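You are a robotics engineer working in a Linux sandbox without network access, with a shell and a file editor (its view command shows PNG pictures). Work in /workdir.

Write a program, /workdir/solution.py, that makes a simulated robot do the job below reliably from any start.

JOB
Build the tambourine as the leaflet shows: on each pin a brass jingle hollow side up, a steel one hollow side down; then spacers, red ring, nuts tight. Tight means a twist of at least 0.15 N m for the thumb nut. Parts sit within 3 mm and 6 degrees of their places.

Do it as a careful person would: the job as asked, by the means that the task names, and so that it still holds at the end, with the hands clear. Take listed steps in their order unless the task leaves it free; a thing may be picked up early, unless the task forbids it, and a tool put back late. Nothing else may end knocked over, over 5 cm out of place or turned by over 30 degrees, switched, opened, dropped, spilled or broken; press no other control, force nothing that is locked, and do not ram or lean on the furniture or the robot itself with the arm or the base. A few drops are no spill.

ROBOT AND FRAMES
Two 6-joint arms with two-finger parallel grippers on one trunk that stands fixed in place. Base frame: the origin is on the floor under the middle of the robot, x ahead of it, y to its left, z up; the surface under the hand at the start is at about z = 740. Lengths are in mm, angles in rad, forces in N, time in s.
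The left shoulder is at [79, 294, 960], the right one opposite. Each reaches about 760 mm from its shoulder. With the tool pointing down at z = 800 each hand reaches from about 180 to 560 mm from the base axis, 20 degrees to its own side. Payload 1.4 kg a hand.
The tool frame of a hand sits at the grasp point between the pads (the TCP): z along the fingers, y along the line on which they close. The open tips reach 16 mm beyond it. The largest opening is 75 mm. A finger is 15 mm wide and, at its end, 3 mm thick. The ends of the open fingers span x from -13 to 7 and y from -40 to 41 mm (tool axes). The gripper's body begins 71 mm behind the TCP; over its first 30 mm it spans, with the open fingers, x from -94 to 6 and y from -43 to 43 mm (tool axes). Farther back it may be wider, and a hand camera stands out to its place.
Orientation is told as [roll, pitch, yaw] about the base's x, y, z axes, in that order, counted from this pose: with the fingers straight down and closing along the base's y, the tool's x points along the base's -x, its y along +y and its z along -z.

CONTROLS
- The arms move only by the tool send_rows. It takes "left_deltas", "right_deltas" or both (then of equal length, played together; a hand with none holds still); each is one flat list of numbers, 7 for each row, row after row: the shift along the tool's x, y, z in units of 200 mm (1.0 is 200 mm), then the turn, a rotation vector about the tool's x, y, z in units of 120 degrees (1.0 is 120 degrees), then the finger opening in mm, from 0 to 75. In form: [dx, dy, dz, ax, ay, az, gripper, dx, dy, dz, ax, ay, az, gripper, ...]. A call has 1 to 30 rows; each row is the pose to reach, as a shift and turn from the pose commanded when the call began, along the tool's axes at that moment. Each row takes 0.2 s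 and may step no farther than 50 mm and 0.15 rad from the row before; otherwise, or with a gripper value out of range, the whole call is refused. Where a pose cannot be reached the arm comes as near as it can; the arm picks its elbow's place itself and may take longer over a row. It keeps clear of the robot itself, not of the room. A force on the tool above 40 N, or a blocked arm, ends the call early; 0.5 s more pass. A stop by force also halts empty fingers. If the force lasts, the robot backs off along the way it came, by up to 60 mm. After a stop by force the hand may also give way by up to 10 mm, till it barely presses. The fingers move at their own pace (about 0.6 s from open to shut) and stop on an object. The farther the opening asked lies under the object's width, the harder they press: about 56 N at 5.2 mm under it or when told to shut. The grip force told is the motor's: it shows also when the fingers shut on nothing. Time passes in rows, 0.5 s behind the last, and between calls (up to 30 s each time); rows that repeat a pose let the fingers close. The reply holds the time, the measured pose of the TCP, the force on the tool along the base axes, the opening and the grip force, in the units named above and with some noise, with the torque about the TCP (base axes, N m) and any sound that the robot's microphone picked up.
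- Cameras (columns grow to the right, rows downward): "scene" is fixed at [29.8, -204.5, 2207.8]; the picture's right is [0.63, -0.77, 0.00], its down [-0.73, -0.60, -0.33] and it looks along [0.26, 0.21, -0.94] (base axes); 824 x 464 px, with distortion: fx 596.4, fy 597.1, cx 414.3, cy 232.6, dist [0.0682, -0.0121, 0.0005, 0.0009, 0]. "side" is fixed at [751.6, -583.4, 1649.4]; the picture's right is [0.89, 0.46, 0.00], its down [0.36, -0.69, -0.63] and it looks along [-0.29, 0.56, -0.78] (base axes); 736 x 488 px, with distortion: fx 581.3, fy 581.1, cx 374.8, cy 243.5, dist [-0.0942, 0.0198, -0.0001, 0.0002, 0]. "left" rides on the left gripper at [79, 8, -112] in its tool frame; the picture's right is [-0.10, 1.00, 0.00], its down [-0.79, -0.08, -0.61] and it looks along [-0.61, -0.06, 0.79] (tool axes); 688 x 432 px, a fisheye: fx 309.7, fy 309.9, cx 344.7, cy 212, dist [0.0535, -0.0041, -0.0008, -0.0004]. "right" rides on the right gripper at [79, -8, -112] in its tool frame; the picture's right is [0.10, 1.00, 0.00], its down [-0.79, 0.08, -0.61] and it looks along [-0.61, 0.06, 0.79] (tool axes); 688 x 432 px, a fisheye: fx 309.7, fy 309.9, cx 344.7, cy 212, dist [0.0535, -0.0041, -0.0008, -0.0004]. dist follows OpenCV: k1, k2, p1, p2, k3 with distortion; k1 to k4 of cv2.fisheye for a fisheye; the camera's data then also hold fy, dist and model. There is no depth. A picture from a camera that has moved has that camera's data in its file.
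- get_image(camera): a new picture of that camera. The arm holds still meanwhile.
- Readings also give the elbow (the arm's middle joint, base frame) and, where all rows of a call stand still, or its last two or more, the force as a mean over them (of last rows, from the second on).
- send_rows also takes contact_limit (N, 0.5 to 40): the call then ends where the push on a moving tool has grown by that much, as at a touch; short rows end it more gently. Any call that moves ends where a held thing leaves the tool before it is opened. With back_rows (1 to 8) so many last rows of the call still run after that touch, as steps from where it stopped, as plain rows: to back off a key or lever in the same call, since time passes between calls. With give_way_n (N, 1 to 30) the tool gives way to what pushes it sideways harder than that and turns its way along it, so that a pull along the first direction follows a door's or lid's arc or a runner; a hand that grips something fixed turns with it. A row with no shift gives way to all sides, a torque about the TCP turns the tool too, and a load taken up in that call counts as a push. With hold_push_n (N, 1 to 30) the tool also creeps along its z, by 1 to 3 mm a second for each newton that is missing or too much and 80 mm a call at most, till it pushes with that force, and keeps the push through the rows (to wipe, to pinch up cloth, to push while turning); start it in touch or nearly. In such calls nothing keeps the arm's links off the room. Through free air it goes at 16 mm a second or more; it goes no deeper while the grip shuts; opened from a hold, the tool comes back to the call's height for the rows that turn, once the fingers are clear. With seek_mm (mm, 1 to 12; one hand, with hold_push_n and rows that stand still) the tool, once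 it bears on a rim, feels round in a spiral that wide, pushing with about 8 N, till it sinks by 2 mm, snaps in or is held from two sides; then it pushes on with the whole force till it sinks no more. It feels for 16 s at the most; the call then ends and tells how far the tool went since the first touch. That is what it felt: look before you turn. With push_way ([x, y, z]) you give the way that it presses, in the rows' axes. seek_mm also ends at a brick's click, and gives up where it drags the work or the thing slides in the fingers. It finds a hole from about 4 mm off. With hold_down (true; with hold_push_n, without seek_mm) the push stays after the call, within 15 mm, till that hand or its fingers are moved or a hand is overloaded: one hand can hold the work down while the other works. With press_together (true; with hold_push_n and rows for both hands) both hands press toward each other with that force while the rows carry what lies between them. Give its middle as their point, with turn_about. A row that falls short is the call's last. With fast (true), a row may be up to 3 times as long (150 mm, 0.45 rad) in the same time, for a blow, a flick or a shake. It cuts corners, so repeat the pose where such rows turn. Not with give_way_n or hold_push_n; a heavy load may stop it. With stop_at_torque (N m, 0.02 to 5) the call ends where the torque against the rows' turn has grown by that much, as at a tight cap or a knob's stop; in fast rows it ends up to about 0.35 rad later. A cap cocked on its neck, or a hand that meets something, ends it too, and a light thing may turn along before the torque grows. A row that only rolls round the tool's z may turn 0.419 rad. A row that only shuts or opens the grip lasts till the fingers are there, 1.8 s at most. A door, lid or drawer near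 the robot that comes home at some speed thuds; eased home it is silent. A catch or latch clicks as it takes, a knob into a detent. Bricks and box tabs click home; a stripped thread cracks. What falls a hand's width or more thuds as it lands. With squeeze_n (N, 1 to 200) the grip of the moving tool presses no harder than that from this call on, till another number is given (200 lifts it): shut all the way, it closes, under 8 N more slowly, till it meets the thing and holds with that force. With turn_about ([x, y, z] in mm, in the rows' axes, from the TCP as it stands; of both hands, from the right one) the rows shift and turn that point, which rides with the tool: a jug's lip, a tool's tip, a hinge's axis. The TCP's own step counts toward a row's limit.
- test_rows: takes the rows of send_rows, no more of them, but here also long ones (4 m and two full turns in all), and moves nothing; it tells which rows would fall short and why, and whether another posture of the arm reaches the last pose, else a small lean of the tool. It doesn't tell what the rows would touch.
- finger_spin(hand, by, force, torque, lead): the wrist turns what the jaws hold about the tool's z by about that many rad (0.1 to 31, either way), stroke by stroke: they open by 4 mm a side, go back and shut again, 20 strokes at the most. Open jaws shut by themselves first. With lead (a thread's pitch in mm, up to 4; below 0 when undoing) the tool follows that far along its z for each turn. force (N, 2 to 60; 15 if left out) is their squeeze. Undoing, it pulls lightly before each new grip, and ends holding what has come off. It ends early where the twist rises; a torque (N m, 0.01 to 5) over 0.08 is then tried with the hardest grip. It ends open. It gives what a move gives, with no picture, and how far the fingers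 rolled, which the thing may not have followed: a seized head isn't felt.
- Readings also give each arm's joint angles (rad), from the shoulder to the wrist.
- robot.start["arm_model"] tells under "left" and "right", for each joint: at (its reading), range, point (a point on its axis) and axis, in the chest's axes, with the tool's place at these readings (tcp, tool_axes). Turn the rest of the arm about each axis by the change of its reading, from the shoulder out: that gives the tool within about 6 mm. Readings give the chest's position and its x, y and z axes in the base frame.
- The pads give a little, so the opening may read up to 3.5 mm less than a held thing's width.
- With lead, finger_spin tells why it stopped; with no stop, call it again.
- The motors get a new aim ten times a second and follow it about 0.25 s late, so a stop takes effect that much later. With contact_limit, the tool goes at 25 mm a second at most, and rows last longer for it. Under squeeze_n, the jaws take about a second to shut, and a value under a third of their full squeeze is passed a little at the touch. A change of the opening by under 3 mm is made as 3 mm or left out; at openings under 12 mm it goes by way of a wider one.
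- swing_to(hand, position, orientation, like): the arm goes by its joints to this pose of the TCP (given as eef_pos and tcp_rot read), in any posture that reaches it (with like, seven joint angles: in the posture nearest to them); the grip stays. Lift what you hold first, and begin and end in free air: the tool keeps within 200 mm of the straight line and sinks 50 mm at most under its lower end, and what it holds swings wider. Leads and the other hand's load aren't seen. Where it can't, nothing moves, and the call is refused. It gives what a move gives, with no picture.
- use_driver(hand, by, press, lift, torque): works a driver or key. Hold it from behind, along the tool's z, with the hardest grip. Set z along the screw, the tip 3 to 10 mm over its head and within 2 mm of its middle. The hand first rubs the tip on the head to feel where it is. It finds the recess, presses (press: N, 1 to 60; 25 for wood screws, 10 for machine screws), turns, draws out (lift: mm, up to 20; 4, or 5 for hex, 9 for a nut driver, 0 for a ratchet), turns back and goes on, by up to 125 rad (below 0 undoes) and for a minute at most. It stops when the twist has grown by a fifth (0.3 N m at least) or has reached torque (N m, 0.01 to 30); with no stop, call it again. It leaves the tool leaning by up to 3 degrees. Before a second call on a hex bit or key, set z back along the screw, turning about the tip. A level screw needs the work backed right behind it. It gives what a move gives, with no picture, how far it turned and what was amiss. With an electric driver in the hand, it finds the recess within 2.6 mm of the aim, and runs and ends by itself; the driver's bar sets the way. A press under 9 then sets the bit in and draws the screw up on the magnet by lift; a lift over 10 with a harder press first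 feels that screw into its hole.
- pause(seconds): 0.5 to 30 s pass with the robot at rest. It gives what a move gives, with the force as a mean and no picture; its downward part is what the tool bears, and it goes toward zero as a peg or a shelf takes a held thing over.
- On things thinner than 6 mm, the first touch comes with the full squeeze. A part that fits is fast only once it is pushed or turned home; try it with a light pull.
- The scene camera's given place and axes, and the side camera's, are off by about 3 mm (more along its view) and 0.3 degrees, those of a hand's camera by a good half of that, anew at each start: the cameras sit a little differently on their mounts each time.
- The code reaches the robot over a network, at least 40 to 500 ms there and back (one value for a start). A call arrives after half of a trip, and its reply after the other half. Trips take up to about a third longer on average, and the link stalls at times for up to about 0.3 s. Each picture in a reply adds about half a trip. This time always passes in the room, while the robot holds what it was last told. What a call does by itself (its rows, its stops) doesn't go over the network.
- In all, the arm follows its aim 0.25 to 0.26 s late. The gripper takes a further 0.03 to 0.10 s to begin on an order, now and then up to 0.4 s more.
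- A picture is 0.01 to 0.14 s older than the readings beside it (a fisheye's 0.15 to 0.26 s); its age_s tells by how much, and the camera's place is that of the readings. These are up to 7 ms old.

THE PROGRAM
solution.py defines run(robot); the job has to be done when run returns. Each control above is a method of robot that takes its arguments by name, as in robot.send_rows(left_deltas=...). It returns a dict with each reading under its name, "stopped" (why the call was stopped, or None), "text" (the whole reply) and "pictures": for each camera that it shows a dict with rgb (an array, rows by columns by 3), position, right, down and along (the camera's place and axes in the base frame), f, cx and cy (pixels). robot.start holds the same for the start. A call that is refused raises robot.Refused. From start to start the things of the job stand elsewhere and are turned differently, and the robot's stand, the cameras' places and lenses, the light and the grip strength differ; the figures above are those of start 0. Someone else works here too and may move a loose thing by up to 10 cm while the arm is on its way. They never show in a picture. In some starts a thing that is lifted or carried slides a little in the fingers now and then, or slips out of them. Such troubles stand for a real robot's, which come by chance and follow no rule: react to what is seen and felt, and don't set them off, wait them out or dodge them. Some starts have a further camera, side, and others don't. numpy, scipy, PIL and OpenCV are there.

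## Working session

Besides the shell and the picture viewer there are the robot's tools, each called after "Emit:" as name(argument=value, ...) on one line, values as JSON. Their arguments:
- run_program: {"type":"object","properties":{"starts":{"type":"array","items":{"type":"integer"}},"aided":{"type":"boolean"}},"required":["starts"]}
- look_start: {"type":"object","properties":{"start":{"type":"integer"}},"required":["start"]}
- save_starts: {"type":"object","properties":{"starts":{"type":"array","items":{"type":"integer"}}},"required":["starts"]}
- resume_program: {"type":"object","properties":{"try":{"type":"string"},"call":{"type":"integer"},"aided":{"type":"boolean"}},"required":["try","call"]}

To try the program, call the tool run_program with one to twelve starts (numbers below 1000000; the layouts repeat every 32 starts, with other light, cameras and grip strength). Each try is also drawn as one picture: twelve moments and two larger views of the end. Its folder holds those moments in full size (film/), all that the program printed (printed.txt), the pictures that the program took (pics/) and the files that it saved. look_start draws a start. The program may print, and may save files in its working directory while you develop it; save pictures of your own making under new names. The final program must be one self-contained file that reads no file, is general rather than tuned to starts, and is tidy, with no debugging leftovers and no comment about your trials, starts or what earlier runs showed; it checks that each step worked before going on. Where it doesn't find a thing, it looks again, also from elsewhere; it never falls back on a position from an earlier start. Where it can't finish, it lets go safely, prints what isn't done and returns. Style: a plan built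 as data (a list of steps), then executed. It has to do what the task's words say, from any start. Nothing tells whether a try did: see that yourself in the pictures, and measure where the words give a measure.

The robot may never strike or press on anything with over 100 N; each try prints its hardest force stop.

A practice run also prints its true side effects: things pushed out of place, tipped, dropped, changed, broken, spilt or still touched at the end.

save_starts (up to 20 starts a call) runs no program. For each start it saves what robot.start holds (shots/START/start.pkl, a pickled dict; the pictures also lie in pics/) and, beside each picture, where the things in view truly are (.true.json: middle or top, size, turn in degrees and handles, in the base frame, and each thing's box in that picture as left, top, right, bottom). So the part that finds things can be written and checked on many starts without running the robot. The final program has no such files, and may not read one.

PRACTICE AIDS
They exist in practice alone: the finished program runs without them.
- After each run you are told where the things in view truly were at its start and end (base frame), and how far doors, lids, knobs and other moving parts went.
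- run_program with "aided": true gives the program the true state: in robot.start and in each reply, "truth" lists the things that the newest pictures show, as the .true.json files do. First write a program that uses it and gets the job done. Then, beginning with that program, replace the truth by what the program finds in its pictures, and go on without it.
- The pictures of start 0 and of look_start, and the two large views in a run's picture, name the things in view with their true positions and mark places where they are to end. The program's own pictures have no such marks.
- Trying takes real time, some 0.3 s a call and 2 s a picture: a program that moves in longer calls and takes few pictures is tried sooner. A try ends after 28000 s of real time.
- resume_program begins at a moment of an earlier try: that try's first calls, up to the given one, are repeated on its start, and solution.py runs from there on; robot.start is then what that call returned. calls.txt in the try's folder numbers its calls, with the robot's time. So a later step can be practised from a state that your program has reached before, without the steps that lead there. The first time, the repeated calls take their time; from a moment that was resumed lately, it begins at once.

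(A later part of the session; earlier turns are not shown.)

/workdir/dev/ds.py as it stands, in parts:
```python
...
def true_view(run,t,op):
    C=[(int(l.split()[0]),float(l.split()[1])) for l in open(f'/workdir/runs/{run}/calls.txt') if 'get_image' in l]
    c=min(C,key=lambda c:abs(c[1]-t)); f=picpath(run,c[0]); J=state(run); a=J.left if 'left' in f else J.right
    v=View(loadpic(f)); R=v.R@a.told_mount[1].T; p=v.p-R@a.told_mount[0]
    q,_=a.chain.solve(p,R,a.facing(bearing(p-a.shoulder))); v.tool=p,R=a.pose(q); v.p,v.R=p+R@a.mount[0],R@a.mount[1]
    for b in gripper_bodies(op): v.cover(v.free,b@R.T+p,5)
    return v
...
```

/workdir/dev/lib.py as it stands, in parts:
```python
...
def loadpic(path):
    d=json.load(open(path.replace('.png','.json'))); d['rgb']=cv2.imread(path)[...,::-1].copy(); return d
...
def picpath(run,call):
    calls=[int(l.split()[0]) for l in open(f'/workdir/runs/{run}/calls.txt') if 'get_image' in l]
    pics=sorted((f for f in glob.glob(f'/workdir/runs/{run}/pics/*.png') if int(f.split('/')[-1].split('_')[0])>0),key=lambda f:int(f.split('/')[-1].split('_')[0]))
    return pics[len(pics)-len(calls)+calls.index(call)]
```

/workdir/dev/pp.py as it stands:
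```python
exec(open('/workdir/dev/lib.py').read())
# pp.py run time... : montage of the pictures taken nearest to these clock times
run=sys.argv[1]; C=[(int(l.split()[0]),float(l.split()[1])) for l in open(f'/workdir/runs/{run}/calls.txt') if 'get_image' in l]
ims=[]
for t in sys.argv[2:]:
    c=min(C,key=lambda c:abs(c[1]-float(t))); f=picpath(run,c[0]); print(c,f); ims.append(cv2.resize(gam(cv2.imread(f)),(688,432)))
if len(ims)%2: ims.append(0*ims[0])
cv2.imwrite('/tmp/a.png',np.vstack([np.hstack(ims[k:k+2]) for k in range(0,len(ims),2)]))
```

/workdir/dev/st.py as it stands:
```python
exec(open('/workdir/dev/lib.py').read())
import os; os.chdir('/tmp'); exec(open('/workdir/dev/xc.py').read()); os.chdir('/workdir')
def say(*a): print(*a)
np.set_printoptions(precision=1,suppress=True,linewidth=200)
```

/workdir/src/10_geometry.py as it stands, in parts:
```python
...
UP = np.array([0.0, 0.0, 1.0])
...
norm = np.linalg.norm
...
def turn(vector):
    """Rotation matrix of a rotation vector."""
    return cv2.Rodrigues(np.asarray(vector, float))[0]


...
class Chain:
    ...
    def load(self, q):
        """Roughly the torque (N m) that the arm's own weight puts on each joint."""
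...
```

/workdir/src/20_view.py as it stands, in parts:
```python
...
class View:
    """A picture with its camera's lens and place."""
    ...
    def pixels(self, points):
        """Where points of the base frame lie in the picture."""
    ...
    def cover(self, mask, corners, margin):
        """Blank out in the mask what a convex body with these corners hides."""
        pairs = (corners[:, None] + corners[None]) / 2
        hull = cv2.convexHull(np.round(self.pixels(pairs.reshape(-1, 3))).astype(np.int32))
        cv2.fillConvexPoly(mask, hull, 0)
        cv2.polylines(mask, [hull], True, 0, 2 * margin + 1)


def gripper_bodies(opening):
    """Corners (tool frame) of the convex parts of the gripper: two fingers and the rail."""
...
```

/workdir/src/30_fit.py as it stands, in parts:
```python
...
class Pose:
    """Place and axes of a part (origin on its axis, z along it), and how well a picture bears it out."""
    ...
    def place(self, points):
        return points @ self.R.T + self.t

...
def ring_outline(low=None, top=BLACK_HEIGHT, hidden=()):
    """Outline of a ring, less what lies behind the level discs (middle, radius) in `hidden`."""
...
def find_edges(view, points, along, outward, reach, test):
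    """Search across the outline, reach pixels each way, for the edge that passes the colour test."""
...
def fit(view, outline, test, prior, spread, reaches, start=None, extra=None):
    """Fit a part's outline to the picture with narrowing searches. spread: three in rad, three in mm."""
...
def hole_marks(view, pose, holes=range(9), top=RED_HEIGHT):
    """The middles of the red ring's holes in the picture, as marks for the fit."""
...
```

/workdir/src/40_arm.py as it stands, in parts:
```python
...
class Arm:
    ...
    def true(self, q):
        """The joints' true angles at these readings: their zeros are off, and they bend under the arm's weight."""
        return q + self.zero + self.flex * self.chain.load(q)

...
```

Emit:
resume_program(try="020_start28", call=342, aided=true)

```text
start 28: the program ran to its end; ended at 981 s after 142 calls; force stops 0; side effects: tb ring is still touched; picture: runs/022_start28/film.png
truly, at the start (base frame, mm): pin ring middle [450.0, 118.0, 763.0], turned -90.0 degrees; top ring middle [605.0, 392.0, 745.0], turned 2.0 degrees; brass jingle middle [423.0, -121.0, 761.0], turned -70.0 degrees; steel jingle middle [569.0, -68.0, 761.0], turned -70.0 degrees; brass jingle middle [449.0, -194.0, 761.0], turned -70.0 degrees; steel jingle middle [596.0, -142.0, 761.0], turned -70.0 degrees; brass jingle middle [475.0, -268.0, 761.0], turned -70.0 degrees; steel jingle middle [622.0, -215.0, 761.0], turned -70.0 degrees; brass jingle middle [496.0, -95.0, 761.0], turned -70.0 degrees; steel jingle middle [643.0, -42.0, 761.0], turned -70.0 degrees; brass jingle middle [522.0, -168.0, 761.0], turned -70.0 degrees; steel jingle middle [669.0, -116.0, 761.0], turned -70.0 degrees; brass jingle middle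 [548.0, -242.0, 761.0], turned -70.0 degrees; steel jingle middle [695.0, -189.0, 761.0], turned -70.0 degrees; spacer middle [659.0, 220.0, 748.0], turned -109.0 degrees; spacer middle [607.0, 131.0, 748.0], turned -130.0 degrees
truly, at the end (base frame, mm): pin ring middle [340.0, 17.0, 763.0], turned -82.0 degrees; top ring middle [339.0, 17.0, 785.0], turned -82.0 degrees; brass jingle middle [343.0, 104.0, 755.0], turned -139.0 degrees; steel jingle middle [343.0, 104.0, 760.0], turned -135.0 degrees; brass jingle middle [399.0, 82.0, 755.0], turned -144.0 degrees; steel jingle middle [399.0, 82.0, 760.0], turned 40.0 degrees; brass jingle middle [414.0, -30.0, 755.0], turned 24.0 degrees; steel jingle middle [414.0, -31.0, 760.0], turned 18.0 degrees; brass jingle middle [366.0, -67.0, 755.0], turned 149.0 degrees; steel jingle middle [366.0, -67.0, 760.0], turned 29.0 degrees; brass jingle middle [254.0, 35.0, 755.0], turned -50.0 degrees; steel jingle middle [255.0, 36.0, 760.0], turned 53.0 degrees; brass jingle middle [262.0, -24.0, 755.0], turned -54.0 degrees; steel jingle middle [262.0, -24.0, 760.0], turned 29.0 degrees; spacer middle [307.0, -64.0, 760.0], turned 134.0 degrees; spacer middle [287.0, 87.0, 760.0], turned 128.0 degrees
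```

```bash
cd /workdir && grep -vE "approach|nudge|TRUTH sp|held|around|   dip |  ring " runs/022_start28/log.txt | cut -c1-175 | head -70
```

```text
0 STEP slip_on ('spacer', 0) 0 call 342
702   fetch left spacer [311. 310.] lean 0.0 1.0 79 [ 0.1  0.  -0.6] [-296.1  179.1   -0.6]
708   closed 14.4 [-2.6 -0.9 10.6]
718    hover [  57.3   19.1 -100.7] [ 0.8 -7.  24.4]
724    contact [-0.7 -0.7 -8.9] 1.0 [ 0.1 -0.1 -0.1]
732   seated spacer 0 0.94 74 [ 1.  -0.3  0.7] [ 1.9 -2. ] ([607.0, 131.0, 748.0], 0, [740.0, 756.0])
732 STEP slip_on ('spacer', 3) 0 call 362
739   fetch left spacer [606. 129.] lean 0.48 0.91 72 [ 2.3 -0.4 -2.4] [ 1.6 -2.3 -2.4]
750   closed 14.0 [ 2.9 -0.4 14.4]
761    hover [ 70.9 -14.   32.7] [12.2 -5.1 20.5]
765    contact [-0.2 -0.5 -5.8] 1.0 [0.1 0.2 0. ]
772   seated spacer 3 0.92 73 [ 1.3 -0.2  1. ] [ 0.9 -0.6] ([287.0, 87.0, 760.0], 0, [752.0, 768.0])
772 STEP slip_on ('spacer', 6) 0 call 382
781   fetch left spacer [665. 216.] lean 0.6 0.95 75 [-1.   0.4 -0.2] [ 4.7 -3.4 -0.2]
788   closed 14.8 [ 2.4  1.2 13.5]
799    hover [ 56.4 -12.  -64.8] [ 5.7 -2.6 23. ]
803    hover [56.  -3.6 43.6] [ 8.3 -7.4 23. ]
811    contact [ 0.7 -0.8 -7.3] 0.91 [0.1 0.  0. ]
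819   seated spacer 6 0.89 70 [ 0.1 -0.6  1.1] [-0.5  0.1] ([307.0, -64.0, 760.0], 0, [752.0, 768.0])
819 SAVED spacers call 405
819 STEP cap () 0 call 405
829 holes [ 0.  0. 16.  8. 23.  6.  0.  0.] [0, 1, 2, 3, 5, 6, 7, 8]
829   sight red ring 0.97 365 0.0 [606.3 391.9 736.3] [ 1.1 -0.5] 92.1
834 holes [ 0. 14.  5. 10. 28. 11.  6.  6.] [0, 2, 3, 4, 5, 6, 7, 8]
834   sight red ring 0.93 313 1.6 [606.1 393.3 735. ] [ 0.9 -0.8] 92.0
834    misfits [ 3.4  5.2  2.9  3.3  4.4  2.8  4.5  3.7  3.5  2.6  2.7 11.5] [-2.7  4.7  0. ]
843 holes [ 7.  8. 25. 18. 27. 10.] [0, 1, 2, 4, 5, 6]
843   sight red ring 0.95 305 1.6 [608.  390.9 738. ] [ 1.1 -0.7] 91.7
843    misfits [3.3 4.  3.3 4.2 5.8 2.6 5.3 3.7 3.4 2.7 3.6 9.5 7.3] [-2.3  4.2  0. ]
850 holes [ 0. 10.  3. 11. 21.  2.  0.  0.] [0, 2, 3, 4, 5, 6, 7, 8]
850   sight red ring 0.96 378 0.0 [608.9 390.3 737.2] [ 0.8 -0.4] 92.2
855 holes [ 0. 15.  3.  6. 23.  8.  2.  1.] [1, 2, 3, 4, 5, 6, 7, 8]
855   sight red ring 0.97 374 0.0 [608.6 391.6 737.6] [ 0.8 -0.5] 92.1
861 holes [ 0.  2. 17. 13. 22.  4.  0.  8.] [0, 1, 2, 3, 5, 6, 7, 8]
861   sight red ring 0.97 347 0.0 [609.  390.  738.2] [ 1.  -0.7] 91.7
866 holes [ 0. 18.  4. 10. 22.  5.  0.] [0, 2, 3, 4, 5, 6, 8]
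866   sight red ring 0.94 331 0.0 [608.9 390.3 737.6] [ 0.8 -0.5] 92.1
866 studied left red ring [608.6 391.  740. ] 91.80878225068852 [  2.1 -10.7   3.9 -19.5  -3.   17.1] [ 0.9  0.7 -1.7]
871   lift red ring 0.86 249 [ 0.4 -2.2 -3.1] lean 0.0
877   closed 22.3
886     red 0.94 269 4 [0.2 0.1 0. ] [ 0.2 -0.8  0.1] tilt [-4.2  1.6]
886     TRUTH red [ 1.1  0.8 -2. ] -0.0 4
886    hover [ 59.2 -10.1  13.7] [-1.   1.8  7.  -1.6  0.2  4.   0.1  0.4  5.1]
890     red 0.92 267 4 [ 0. -0.  0.] [-0. -0. -0.] tilt [-1.8  0.6]
890     TRUTH red [ 0.7  0.5 -1.8] 0.5 2
890    hover [35.  -8.7 -5.1] [-0.2  0.5  1.3 -0.4  0.1  1.5  0.   0.1  1.6]
898    lined [ 0.1  1.1  0.7 -0.2  0.2  0.9  0.7  0.4  0.7]
899     red 0.96 284 4 [-0.1 -0.1 -0.6] [ 0.5 -0.6  0. ] tilt [-0.2 -0.2]
899     TRUTH red [ 3.1 -2.3 -3.6] 0.8 1
899    dipped [ 1.9 -0.  -2.7  1.1 -2.  -3.1  3.2 -1.7 -3.4] [-3.4  1.7  2.6]
905     red 0.86 247 4 [ 0.  0. -0.] [-0. -0. -0.] tilt [-2.2  1.2]
905     TRUTH red [ 0.4  0.5 -1.3] -0.5 2
905    hover [ 40.1 -13.3  16.6] [-0.6  1.2  3.3 -1.   0.1  2.9  0.1  0.3  4.6]
909     red 0.88 251 4 [ 0.  -0.   0.1] [-0.  0. -0.] tilt [-1.9  1. ]
909     TRUTH red [ 0.2 -0.1 -2.1] -0.3 2
909    hover [38.5  0.2  7. ] [-0.2  0.3  1.3 -0.3  0.   1.   0.   0.1  0.8]
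911    lined [-0.3  0.4  1.  -0.6 -0.3  0.9  0.2 -0.2  0.6]
913     red 0.95 282 4 [-0.  -0.  -0.2] [ 0.2 -0.2  0.1] tilt [ 0.1 -0.1]
913     TRUTH red [ 2.5 -1.8 -2.5] 0.5 1
913    dipped [ 1.4 -1.  -3.1  0.8 -2.3 -2.7  2.2 -2.1 -3.1] [-1.6  1.7  3.1]
919     red 0.9 255 4 [0. 0. 0.] [-0.   0.1 -0. ] tilt [-2.   1.3]
919     TRUTH red [ 1.6 -0.6 -2.2] -0.1 2
919    hover [37.5 -7.   7.2] [-0.3  0.7  2.1 -0.6  0.1  1.4  0.1  0.2  2.8]
922     red 0.92 262 4 [-0.  0.  0.] [-0.  0. -0.] tilt [-1.8  1.1]
922     TRUTH red [ 1.2 -0.5 -1.4] -0.1 2
922    hover [36.6 -2.   5.4] [-0.3  0.6  1.7 -0.5  0.1  1.5  0.   0.1  2. ]
928    lined [-0.2  0.8  1.3 -0.5  0.1  1.4  0.3  0.2  2.2]
930     red 0.94 272 4 [-0.1 -0.1 -0.6] [ 0.4 -0.7  0.1] tilt [-0.2  0.1]
930     TRUTH red [ 1.7 -1.3 -3.1] 0.3 0
930    dipped [ 0.7 -1.8 -2.3  0.4 -2.6 -3.   1.2 -2.5 -2.5] [-2.5  1.8  4.7]
```

```bash
cd /workdir && grep -vE "approach|nudge|held|around|   dip " runs/022_start28/log.txt | cut -c1-150 | awk '$1>=895' | grep -E "ring |TROUBLE|dipped|lowered" | head -32; cp runs/020_start28/state_home.pkl runs/022_start28/; python dev/pp.py 022_start28 850 909 913 981
```

```text
899     ring 0.96 22 1 [-2.8  2.3 -0.2] [-0.   0.  -0.5]
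899    dipped [ 1.9 -0.  -2.7  1.1 -2.  -3.1  3.2 -1.7 -3.4] [-3.4  1.7  2.6]
905     ring 0.96 27 3 [ 2.4 -2.1 -1.1] [0.1 0.  0.7]
909     ring 0.97 30 2 [ 0.4  0.2 -1.2] [0.1 0.  0.2]
913     ring 0.95 21 2 [-1.8  2.  -0.4] [ 0.   0.  -0.4]
913    dipped [ 1.4 -1.  -3.1  0.8 -2.3 -2.7  2.2 -2.1 -3.1] [-1.6  1.7  3.1]
919     ring 0.83 24 2 [ 0.7 -1.8 -0.7] [0.  0.  0.2]
922     ring 0.97 29 2 [-0.2 -0.3 -1.4] [0.1 0.  0.1]
930     ring 0.92 22 2 [-1.5  1.2 -0.4] [ 0.   0.  -0.3]
930    dipped [ 0.7 -1.8 -2.3  0.4 -2.6 -3.   1.2 -2.5 -2.5] [-2.5  1.8  4.7]
936     ring 0.9 27 2 [ 2.6 -1.3 -1.3] [ 0.1  0.1 -0.1]
940     ring 0.97 32 3 [-0.7 -0.1 -1.3] [ 0.1  0.1 -0.1]
944     ring 1.0 17 1 [-2.8  2.  -0.2] [-0.   0.  -0.1]
944 TROUBLE the tambourine is not where it was
948     ring 0.97 36 3 [ 1.5  0.7 -1.2] [0.1 0.1 0.5]
952     ring 0.97 31 2 [-0.9 -0.8 -1. ] [ 0.1  0.  -0. ]
955     ring 0.97 31 1 [ 0.4  0.7 -1.3] [0.1 0.  0.3]
965     ring 0.91 21 1 [-3.4  2.  -0.2] [ 0.  -0.  -0.9]
965    dipped [ 2.  -1.1 -4.6  1.3 -2.9 -3.   3.2 -2.7 -4.2] [-0.7  1.1  2.7]
970     ring 0.94 29 2 [ 3.1 -2.4 -1.3] [0.1 0.1 0. ]
974     ring 0.97 29 2 [-0.1  0.1 -1.2] [0.1 0.  0.4]
980     ring 0.94 15 0 [-3.1  1.9 -0.1] [ 0.  0. -0.]
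980 TROUBLE the tambourine is not where it was
(415, 850.4) /workdir/runs/022_start28/pics/465_left.png
(442, 909.0) /workdir/runs/022_start28/pics/494_left.png
(445, 913.0) /workdir/runs/022_start28/pics/497_left.png
(484, 980.5) /workdir/runs/022_start28/pics/537_left.png
```

View /tmp/a.png

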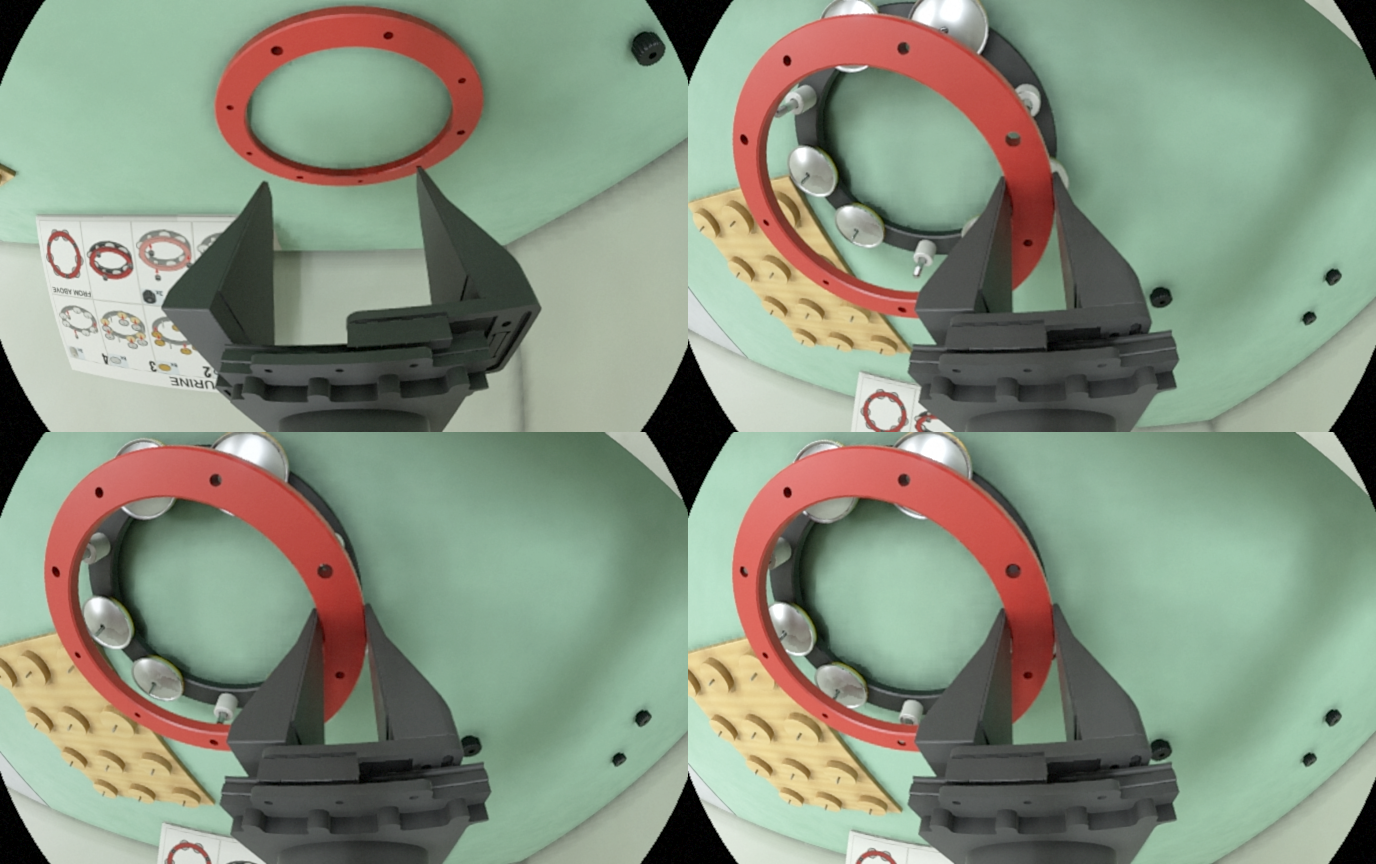

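```bash
cd /workdir && cat > dev/d7.py <<'E'
exec(open('/workdir/dev/ds.py').read())
f=glob.glob('shots/28/**/*scene*.true.json',recursive=True)[0]; d=json.load(open(f)); d=d if isinstance(d,list) else d.get('things',d)
print([t['size'] for t in d if 'ring' in t['name']])
run='022_start28'; V=[]
for t in (829,834,843,850,861,866):
    v=true_view(run,t+.3,75); V.append((v,Pose([608.6,391,740],turn(np.radians(91.8)*UP))))
for r in pickle.load(open(f'runs/{run}/records.pkl','rb')):
    if r['kind']=='red ring' and len(V)<8:
        v=View(loadpic(picpath(run,r['call']))); v.p,v.R,v.tool=r['p'],r['R'],r['tool']
        for b in gripper_bodies(22): v.cover(v.free,b@v.tool[1].T+v.tool[0],5)
        V.append((v,Pose(**r['seen'])))
for b in (0,.75,1.5):
  RING_BEVEL=b; rows=[]
  for v,s in V:
    o=ring_outline(0.,10.); s=fit(v,o,red_edge,s,[.05,.05,.05,8,8,8],(9,5,3,2,2),extra=hole_marks)
    pts,al,ou,w=o((v.p-s.t)@s.R); P=s.place(pts); px,n,f,se=find_edges(v,P,al@s.R.T,ou@s.R.T,2,red_edge); e=((px-v.pixels(P))*n).sum(1)*norm(P-v.p,axis=1)/310
    out=np.arange(len(w))<240
    h=[]
    for m in hole_marks(v,s):
        P0=np.array(m[0][0]); u=v.pixels(s.place(P0)); Jm=np.array([v.pixels(s.place(P0+d))-u for d in(P0*[1,1,0]/87,UP)]).T; h.append(m[1][0]-u)
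    rows.append([s.t[2]]+[np.median(e[f&k]) if (f&k).sum()>5 else np.nan for k in(out&(w>.5),out&(w<.5),~out&(w>.5),~out&(w<.5))]+[np.mean(norm(h,axis=1)) if h else 0])
  rows=np.array(rows); print(b,'z',rows[:,0],'outer top/foot, inner top/foot mm, holes px',np.nanmean(rows[:6,1:],0).round(2).tolist(),np.nanmean(rows[6:,1:],0).round(2).tolist())
v,s=V[-1]; im=cv2.resize(gam(v.image[...,::-1]),None,fx=4,fy=4,interpolation=cv2.INTER_CUBIC)[0:800,100:1700]; cv2.imwrite('/tmp/a.png',im)
E
python dev/d7.py
```

```text
[[198.0, 195.0, 47.0], [196.0, 198.0, 10.0]]
0 z [734.2 733.1 735.3 734.1 734.1 734.2 811.3 798.4] outer top/foot, inner top/foot mm, holes px [-0.03, -0.99, -0.08, -1.75, 1.45] [-0.01, -0.42, -0.05, -0.97, 1.54]
0.75 z [734.8 733.7 735.9 734.6 734.7 734.7 811.8 799. ] outer top/foot, inner top/foot mm, holes px [-0.03, -0.8, -0.08, -1.29, 0.96] [-0.02, -0.24, -0.04, -1.29, 0.97]
1.5 z [735.4 734.3 736.5 735.1 735.3 735.2 812.3 799.5] outer top/foot, inner top/foot mm, holes px [-0.04, -0.53, -0.09, -0.71, 0.51] [-0.03, -0.07, 0.01, -0.69, 0.55]
```

View /tmp/a.png

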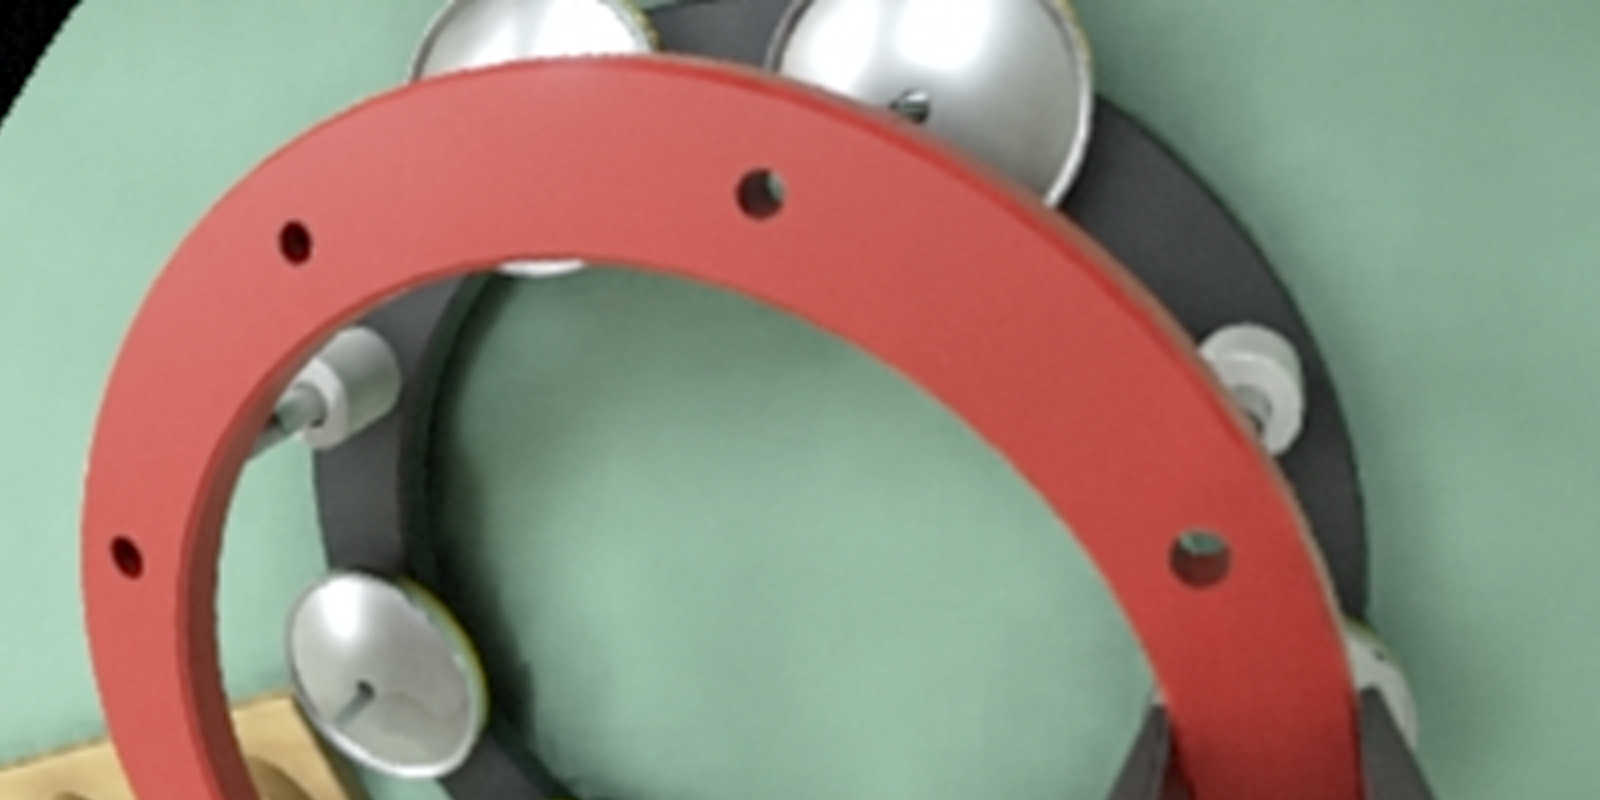

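```bash
cd /workdir && ls && wc -l src/*.py dev/*.py && cat build.sh
```

```text
__pycache__
build.sh
dev
pics
runs
shots
solution.py
src
start0
   114 src/10_geometry.py
    29 src/15_parts.py
    81 src/20_view.py
    63 src/25_spot.py
   294 src/30_fit.py
   328 src/40_arm.py
   222 src/50_bench.py
   312 src/60_job.py
   206 src/70_rings.py
    32 dev/base.py
    24 dev/c1.py
    29 dev/c2.py
    29 dev/c3.py
    11 dev/c4.py
    10 dev/crop.py
    29 dev/d1.py
     8 dev/d2.py
    12 dev/d3.py
    17 dev/d4.py
    18 dev/d5.py
    17 dev/d6.py
    23 dev/d7.py
    25 dev/ds.py
    25 dev/e1.py
    27 dev/e2.py
    25 dev/e3.py
    28 dev/e4.py
    17 dev/e5.py
    14 dev/e6.py
     7 dev/ed.py
    31 dev/f1.py
    28 dev/f2.py
    28 dev/f3.py
    27 dev/f4.py
    12 dev/f5.py
    63 dev/fit0.py
    14 dev/g1.py
    35 dev/kin.py
    35 dev/lib.py
    13 dev/mont.py
   164 dev/old_arm.py
     9 dev/plot.py
     8 dev/pp.py
     9 dev/pz.py
     7 dev/pz2.py
    24 dev/r1.py
    17 dev/r2.py
     7 dev/s1.py
    19 dev/s2.py
    14 dev/s3.py
     4 dev/st.py
    25 dev/t1.py
    18 dev/t10.py
    13 dev/t11.py
    36 dev/t12.py
    26 dev/t2.py
    47 dev/t3.py
    23 dev/t4.py
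    16 dev/t5.py
     8 dev/t6.py
    25 dev/t7.py
    16 dev/t8.py
    11 dev/t9.py
    22 dev/vis0.py
    66 dev/x1.py
    55 dev/x2.py
    16 dev/x3.py
    70 dev/x4.py
    15 dev/x5.py
    10 dev/x6.py
    55 dev/xc.py
  3217 total
#!/bin/sh
cd /workdir; cat src/*.py "$@" > solution.py; python -m py_compile solution.py
```

```bash
cd /workdir && cat src/10_geometry.py src/15_parts.py src/20_view.py src/25_spot.py
```

```text
import copy
import itertools
from collections import namedtuple

import cv2
import numpy as np
from scipy.optimize import least_squares
from scipy.spatial.transform import Rotation

# ---------------------------------------------------------------------------------------- geometry

UP = np.array([0.0, 0.0, 1.0])
FINGERS_DOWN = np.diag([-1.0, 1.0, -1.0])
norm = np.linalg.norm


class Trouble(Exception):
    """A step did not come out as it should."""


def turn(vector):
    """Rotation matrix of a rotation vector."""
    return cv2.Rodrigues(np.asarray(vector, float))[0]


def turn_of(matrix):
    """Rotation vector of a rotation matrix."""
    return Rotation.from_matrix(matrix).as_rotvec()


def attitude(heading, lean):
    """Tool axes with the fingers leaning from straight down toward the heading."""
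    return turn(heading * UP) @ turn([0, -lean, 0]) @ FINGERS_DOWN


def ray(angle):
    """Level unit vector(s) at the given angle(s)."""
    angle = np.asarray(angle, float)
    return np.stack([np.cos(angle), np.sin(angle), 0 * angle], -1)


def bearing(vector):
    return np.arctan2(vector[1], vector[0])


def wrap(angle, period=2 * np.pi):
    return (angle + period / 2) % period - period / 2


def at_height(point, z):
    return np.array([point[0], point[1], z], float)


def gap(a, b):
    """Level distance between two points."""
    return float(np.hypot(a[0] - b[0], a[1] - b[1]))


class Chain:
    """Kinematics of one arm, from the robot's own model of it."""

    USED = [0, 1, 3, 4, 5, 6]
    WEIGHT = np.array([1, 1, 1, 200, 200, 200.0])

    def __init__(self, model, chest):
        self.rest, self.range, points, axes = (
            np.array(model[key], float)[self.USED] for key in ("at", "range", "point", "axis"))
        self.points = points + chest
        self.axes = axes / norm(axes, axis=1)[:, None]
        self.tcp = np.array(model["tcp"]) + chest
        self.tool = Rotation.from_matrix(np.array(model["tool_axes"]).T).as_matrix()

    def frames(self, q):
        """Tool position and axes, and each joint's point and axis."""
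        R, t = np.eye(3), np.zeros(3)
        points, axes = np.empty((6, 3)), np.empty((6, 3))
        for i in range(6):
            points[i], axes[i] = R @ self.points[i] + t, R @ self.axes[i]
            R = R @ turn(self.axes[i] * (q[i] - self.rest[i]))
            t = points[i] - R @ self.points[i]
        return R @ self.tcp + t, R @ self.tool, points, axes

    def pose(self, q):
        return self.frames(q)[:2]

    def load(self, q):
        """Roughly the torque (N m) that the arm's own weight puts on each joint."""
        p, R, points, axes = self.frames(q)
        torque = np.zeros(6)
        for place, joints in ((points[2], 2), (points[3], 3), (p - 120 * R[:, 2], 6)):
            arms = place - points[:joints]
            torque[:joints] += (arms[:, 0] * axes[:joints, 1] - arms[:, 1] * axes[:joints, 0]) / 100
        return torque

    def jacobian(self, q, point=np.zeros(3)):
        """Position and axes at a point that rides with the tool, and their rates per joint."""
        p, R, points, axes = self.frames(q)
        p = p + R @ point
        return p, R, np.vstack([np.cross(axes, p - points).T, axes.T])

    def solve(self, p, R, q, margin=0.0):
        """Joint angles near q for the pose, and the miss that is left (mm)."""
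        q, last = np.array(q, float), np.inf
        for count in range(40):
            here, axes, rates = self.jacobian(q)
            error = np.r_[p - here, turn_of(R @ axes.T)] * self.WEIGHT
            miss = norm(error)
            if miss < 0.01 or (count > 8 and last - miss < 0.002 * miss):
                break
            rates = rates * self.WEIGHT[:, None]
            step = np.linalg.solve(rates.T @ rates + 25 * np.eye(6), rates.T @ error)
            step *= min(1, 0.5 / np.abs(step).max())
            q, last = np.clip(q + step, self.range[:, 0] + margin, self.range[:, 1] - margin), miss
        return q, miss


# ------------------------------------------------------------------------------- the parts (in mm)

TABLE = 740.0
WORKTOP = 165.0, 850.0, 720.0  # nearest and farthest x, and widest y, at which parts are looked for
BOARD = 10.0  # thickness of the board on which the jingles are kept
CROSSING = 850.0  # height at which a hand passes over everything
RING_OUT, RING_IN, BOLT_CIRCLE = 98.0, 76.0, 87.0
BLACK_HEIGHT, RED_HEIGHT, RING_BEVEL = 12.0, 10.0, 1.5
STUD_RADIUS, STUD_TOP = 3.0, 47.0
PIN_RADIUS, PIN_TOP = 1.5, 34.7
POST_STEP = 2 * np.pi / 9
STUDS, PINS = (0, 3, 6), (1, 2, 4, 5, 7, 8)
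RED_SEAT = 28.0

# A round part's origin is the middle of the wall that the fingers hold. Its wall is twice `half` high and
# the lower mouth of its hole lies `mouth` above the origin. The origin lies `stored` above the table where
# the part is kept, `fallen` above it on the bare mat, and `seat` above it in the tambourine. Where it is kept,
# the fingertips may reach `room` below the origin. `tip` is the height of the post that it goes on.
Part = namedtuple("Part", "radius half mouth stored fallen seat room tip")
PARTS = {
    "brass jingle": Part(22.5, 0.9, -4.1, 22.1, 4.1, 16.2, 10.5, PIN_TOP),
    "steel jingle": Part(22.5, 0.9, 2.6, 18.9, 0.9, 18.2, 8.0, PIN_TOP),
    "spacer": Part(8.0, 8.0, -8.0, 8.0, 8.0, 20.0, 5.0, STUD_TOP),
    "nut": Part(11.8, 5.0, -5.0, 5.0, 5.0, 43.0, 3.0, STUD_TOP),
}
# Height above the origin at which a part's hole shows, and the hole's radius.
EYES = {"brass jingle": (-3.7, 2.4), "steel jingle": (4.0, 2.4), "spacer": (7.8, 3.5), "nut": (4.8, 3.0)}


# ---------------------------------------------------------------------------------------- pictures

def sample(image, pixels):
    """Interpolated image values at an array (rows, columns, 2) of pixel positions."""
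    pixels = pixels.astype(np.float32)
    return cv2.remap(image, pixels[..., 0], pixels[..., 1], cv2.INTER_LINEAR)


class View:
    """A picture with its camera's lens and place."""

    def __init__(self, picture):
        self.image = picture["rgb"].astype(np.float32)
        self.focal = np.array([picture["f"], picture["fy"]])
        self.middle = np.array([picture["cx"], picture["cy"]])
        self.dist = np.array(picture["dist"])
        self.fisheye = picture["model"] == "fisheye"
        self.p = np.array(picture["position"], float)
        self.R = Rotation.from_matrix(np.array([picture[k] for k in ("right", "down", "along")]).T).as_matrix()
        self.free = np.zeros(self.image.shape[:2], np.float32)
        self.free[3:-3, 3:-3] = 1
        if self.fisheye:
            rows, columns = np.indices(self.free.shape)
            self.free[np.hypot(columns - self.middle[0], rows - self.middle[1]) > 335] = 0
        smooth = np.log(cv2.GaussianBlur(self.image, (0, 0), 0.8) + 6)
        green = smooth[..., 1] - smooth[..., 0]
        greens = green[(green > 0.17) & (self.free > 0)]
        self.matness = green / (np.median(greens) if greens.size > 500 else 0.35)

    def pixels(self, points):
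        """Where points of the base frame lie in the picture."""
        X, k = (points - self.p) @ self.R, self.dist
        if self.fisheye:
            r = np.hypot(X[..., 0], X[..., 1]) + 1e-9
            t = np.minimum(np.arctan2(r, X[..., 2]), 1.8)
            scale = t * np.polyval([*k[3::-1], 1], t * t) / r
            return X[..., :2] * scale[..., None] * self.focal + self.middle
        x, y = X[..., 0] / X[..., 2], X[..., 1] / X[..., 2]
        r2 = np.minimum(x * x + y * y, 1.5)
        scale = np.polyval([k[4], k[1], k[0], 1], r2)
        return np.stack([x * scale + 2 * k[2] * x * y + k[3] * (r2 + 2 * x * x),
                         y * scale + 2 * k[3] * x * y + k[2] * (r2 + 2 * y * y)], -1) * self.focal + self.middle

    def told_in(self, frame):
        """The same picture with its camera's place told in another frame (position, axes)."""
        view = copy.copy(self)
        view.p, view.R = frame[1].T @ (self.p - frame[0]), frame[1].T @ self.R
        return view

    def cover(self, mask, corners, margin):
        """Blank out in the mask what a convex body with these corners hides."""
        pairs = (corners[:, None] + corners[None]) / 2
        hull = cv2.convexHull(np.round(self.pixels(pairs.reshape(-1, 3))).astype(np.int32))
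        cv2.fillConvexPoly(mask, hull, 0)
        cv2.polylines(mask, [hull], True, 0, 2 * margin + 1)


def gripper_bodies(opening):
    """Corners (tool frame) of the convex parts of the gripper: two fingers and the rail."""
    half = opening / 2
    finger = np.array([[x, half + y, z] for x, y, z in (
        (7, 0, 17), (7, 3, 17), (-5, 0, 17), (-5, 3, 17), (8, 0, -62), (8, 25, -62), (8, 22, -48),
        (-72, 0, -62), (-72, 25, -62))], float)
    wide = max(half + 25, 45)
    rail = np.array([[x, y, z] for x in (-94, 8) for y in (-wide, wide) for z in (-65, -100)], float)
    return [finger, finger * [1, -1, 1], rail]


def plan_view(view, layer, centre, z, half, step):
    """A layer of the picture drawn onto the level plane z: values, their visibility, and the points."""
    grid = np.arange(-half, half + 1e-6, step)
    points = np.stack(np.broadcast_arrays(centre[0] + grid[:, None], centre[1] + grid[None], z), -1)
    pixels = view.pixels(points)
    return sample(layer, pixels), sample(view.free, pixels), points


def radii(half, step):
    grid = np.arange(-half, half + 1e-6, step)
    return np.hypot(grid[:, None], grid[None])


# ------------------------------------------------------------------------- spotting things roughly

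def ramp(value, none, full):
    return np.clip((value - none) / (full - none), 0, 1).astype(np.float32)


def colours(view):
    """How much each pixel looks like each material, from 0 to 1."""
    smooth = np.log(cv2.GaussianBlur(view.image, (0, 0), 0.6) + 6)
    yellow, level, matness = smooth[..., 1] - smooth[..., 2], smooth[..., 1], view.matness
    mat = ramp(matness, 0.4, 0.7) * ramp(matness, 2.2, 1.6)
    wide = max(view.image.shape) / 30
    level = level - cv2.GaussianBlur(level * mat + 1e-3 * np.median(level), (0, 0), wide) / cv2.GaussianBlur(
        mat + 1e-3, (0, 0), wide)
    plain = ramp(matness, 0.75, 0.45) * ramp(matness, -0.7, -0.35) * ramp(yellow, 0.45, 0.3)
    red = ramp(matness, -1.0, -2.0) * ramp(yellow, 1.0, 0.7)
    brass = ramp(yellow, 0.65, 0.95) * ramp(matness, 0.3, 0)
    wood = ramp(matness, 0.1, -0.25) * ramp(yellow, 0.25, 0.38) * (1 - brass) * (1 - red)
    return {"mat": mat, "red": red, "brass": brass, "ground": np.maximum(mat, wood),
            "dark": ramp(level, -0.5, -0.85) * (1 - red) * (1 - brass), "pale": plain * ramp(level, -0.75, -0.45),
            "dull": np.maximum(plain * ramp(level, 0.1, -0.3), ramp(level, -0.7, -1.0) * (1 - red) * (1 - brass))}


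# kind: height seen, its colour and radii, the colour and radii of its surroundings
LOOKS = {
    "pin ring": (8, "dull", (79, 95), "mat", (50, 70)),
    "red ring": (8, "red", (79, 95), "mat", (50, 70)),
    "brass jingle": (21, "brass", (5, 19), "ground", (29, 39)),
    "steel jingle": (21, "pale", (5, 19), "ground", (29, 39)),
    "spacer": (9, "pale", (0, 7), "mat", (17, 25)),
    "nut": (8, "dark", (0, 9), "mat", (20, 28)),
}


def spot(view, kind, centre, reach, least=0.4):
    """Places within reach of the centre where the picture shows such a thing, the likeliest first."""
    height, colour, core, ground, around = LOOKS[kind]
    step = 4.0 if "ring" in kind else 2.0
    if not hasattr(view, "colours"):
        view.colours = colours(view)
    size = np.ceil(max(core[1], around[1]) / step) * step
    layers = np.dstack([view.colours[colour], view.colours[ground]])
    layers, free, points = plan_view(view, layers, centre, TABLE + height, reach + size, step)
    score, r = 1.0, radii(size, step)
    for index, (inner, outer) in enumerate((core, around)):
        kernel = (r >= inner) & (r <= outer)
        kernel = (kernel / kernel.sum()).astype(np.float32)
        seen = cv2.filter2D(free, -1, kernel, borderType=cv2.BORDER_CONSTANT)
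        share = cv2.filter2D(layers[..., index] * free, -1, kernel, borderType=cv2.BORDER_CONSTANT) / np.maximum(
            seen, 0.25 if "ring" in kind else 0.6)
        score = score * (share if index == 0 else np.clip(share, 0, 1) ** (4 if ground == "mat" else 2))
    score = cv2.GaussianBlur(score * (norm(points[..., :2] - centre[:2], axis=2) < reach), (0, 0), 1)
    score *= (points[..., 0] > WORKTOP[0]) & (points[..., 0] < WORKTOP[1]) & (np.abs(points[..., 1]) < WORKTOP[2])
    places = []
    while score.max() > least:
        best = points[np.unravel_index(score.argmax(), score.shape)]
        near = norm(points - best, axis=2)
        weights = np.clip(score - 0.7 * score.max(), 0, None) * (near < 10)
        places.append((at_height((points * weights[..., None]).sum((0, 1)) / weights.sum(), TABLE), score.max()))
        score[near < 1.2 * core[1] + 10] = 0
    return places
```

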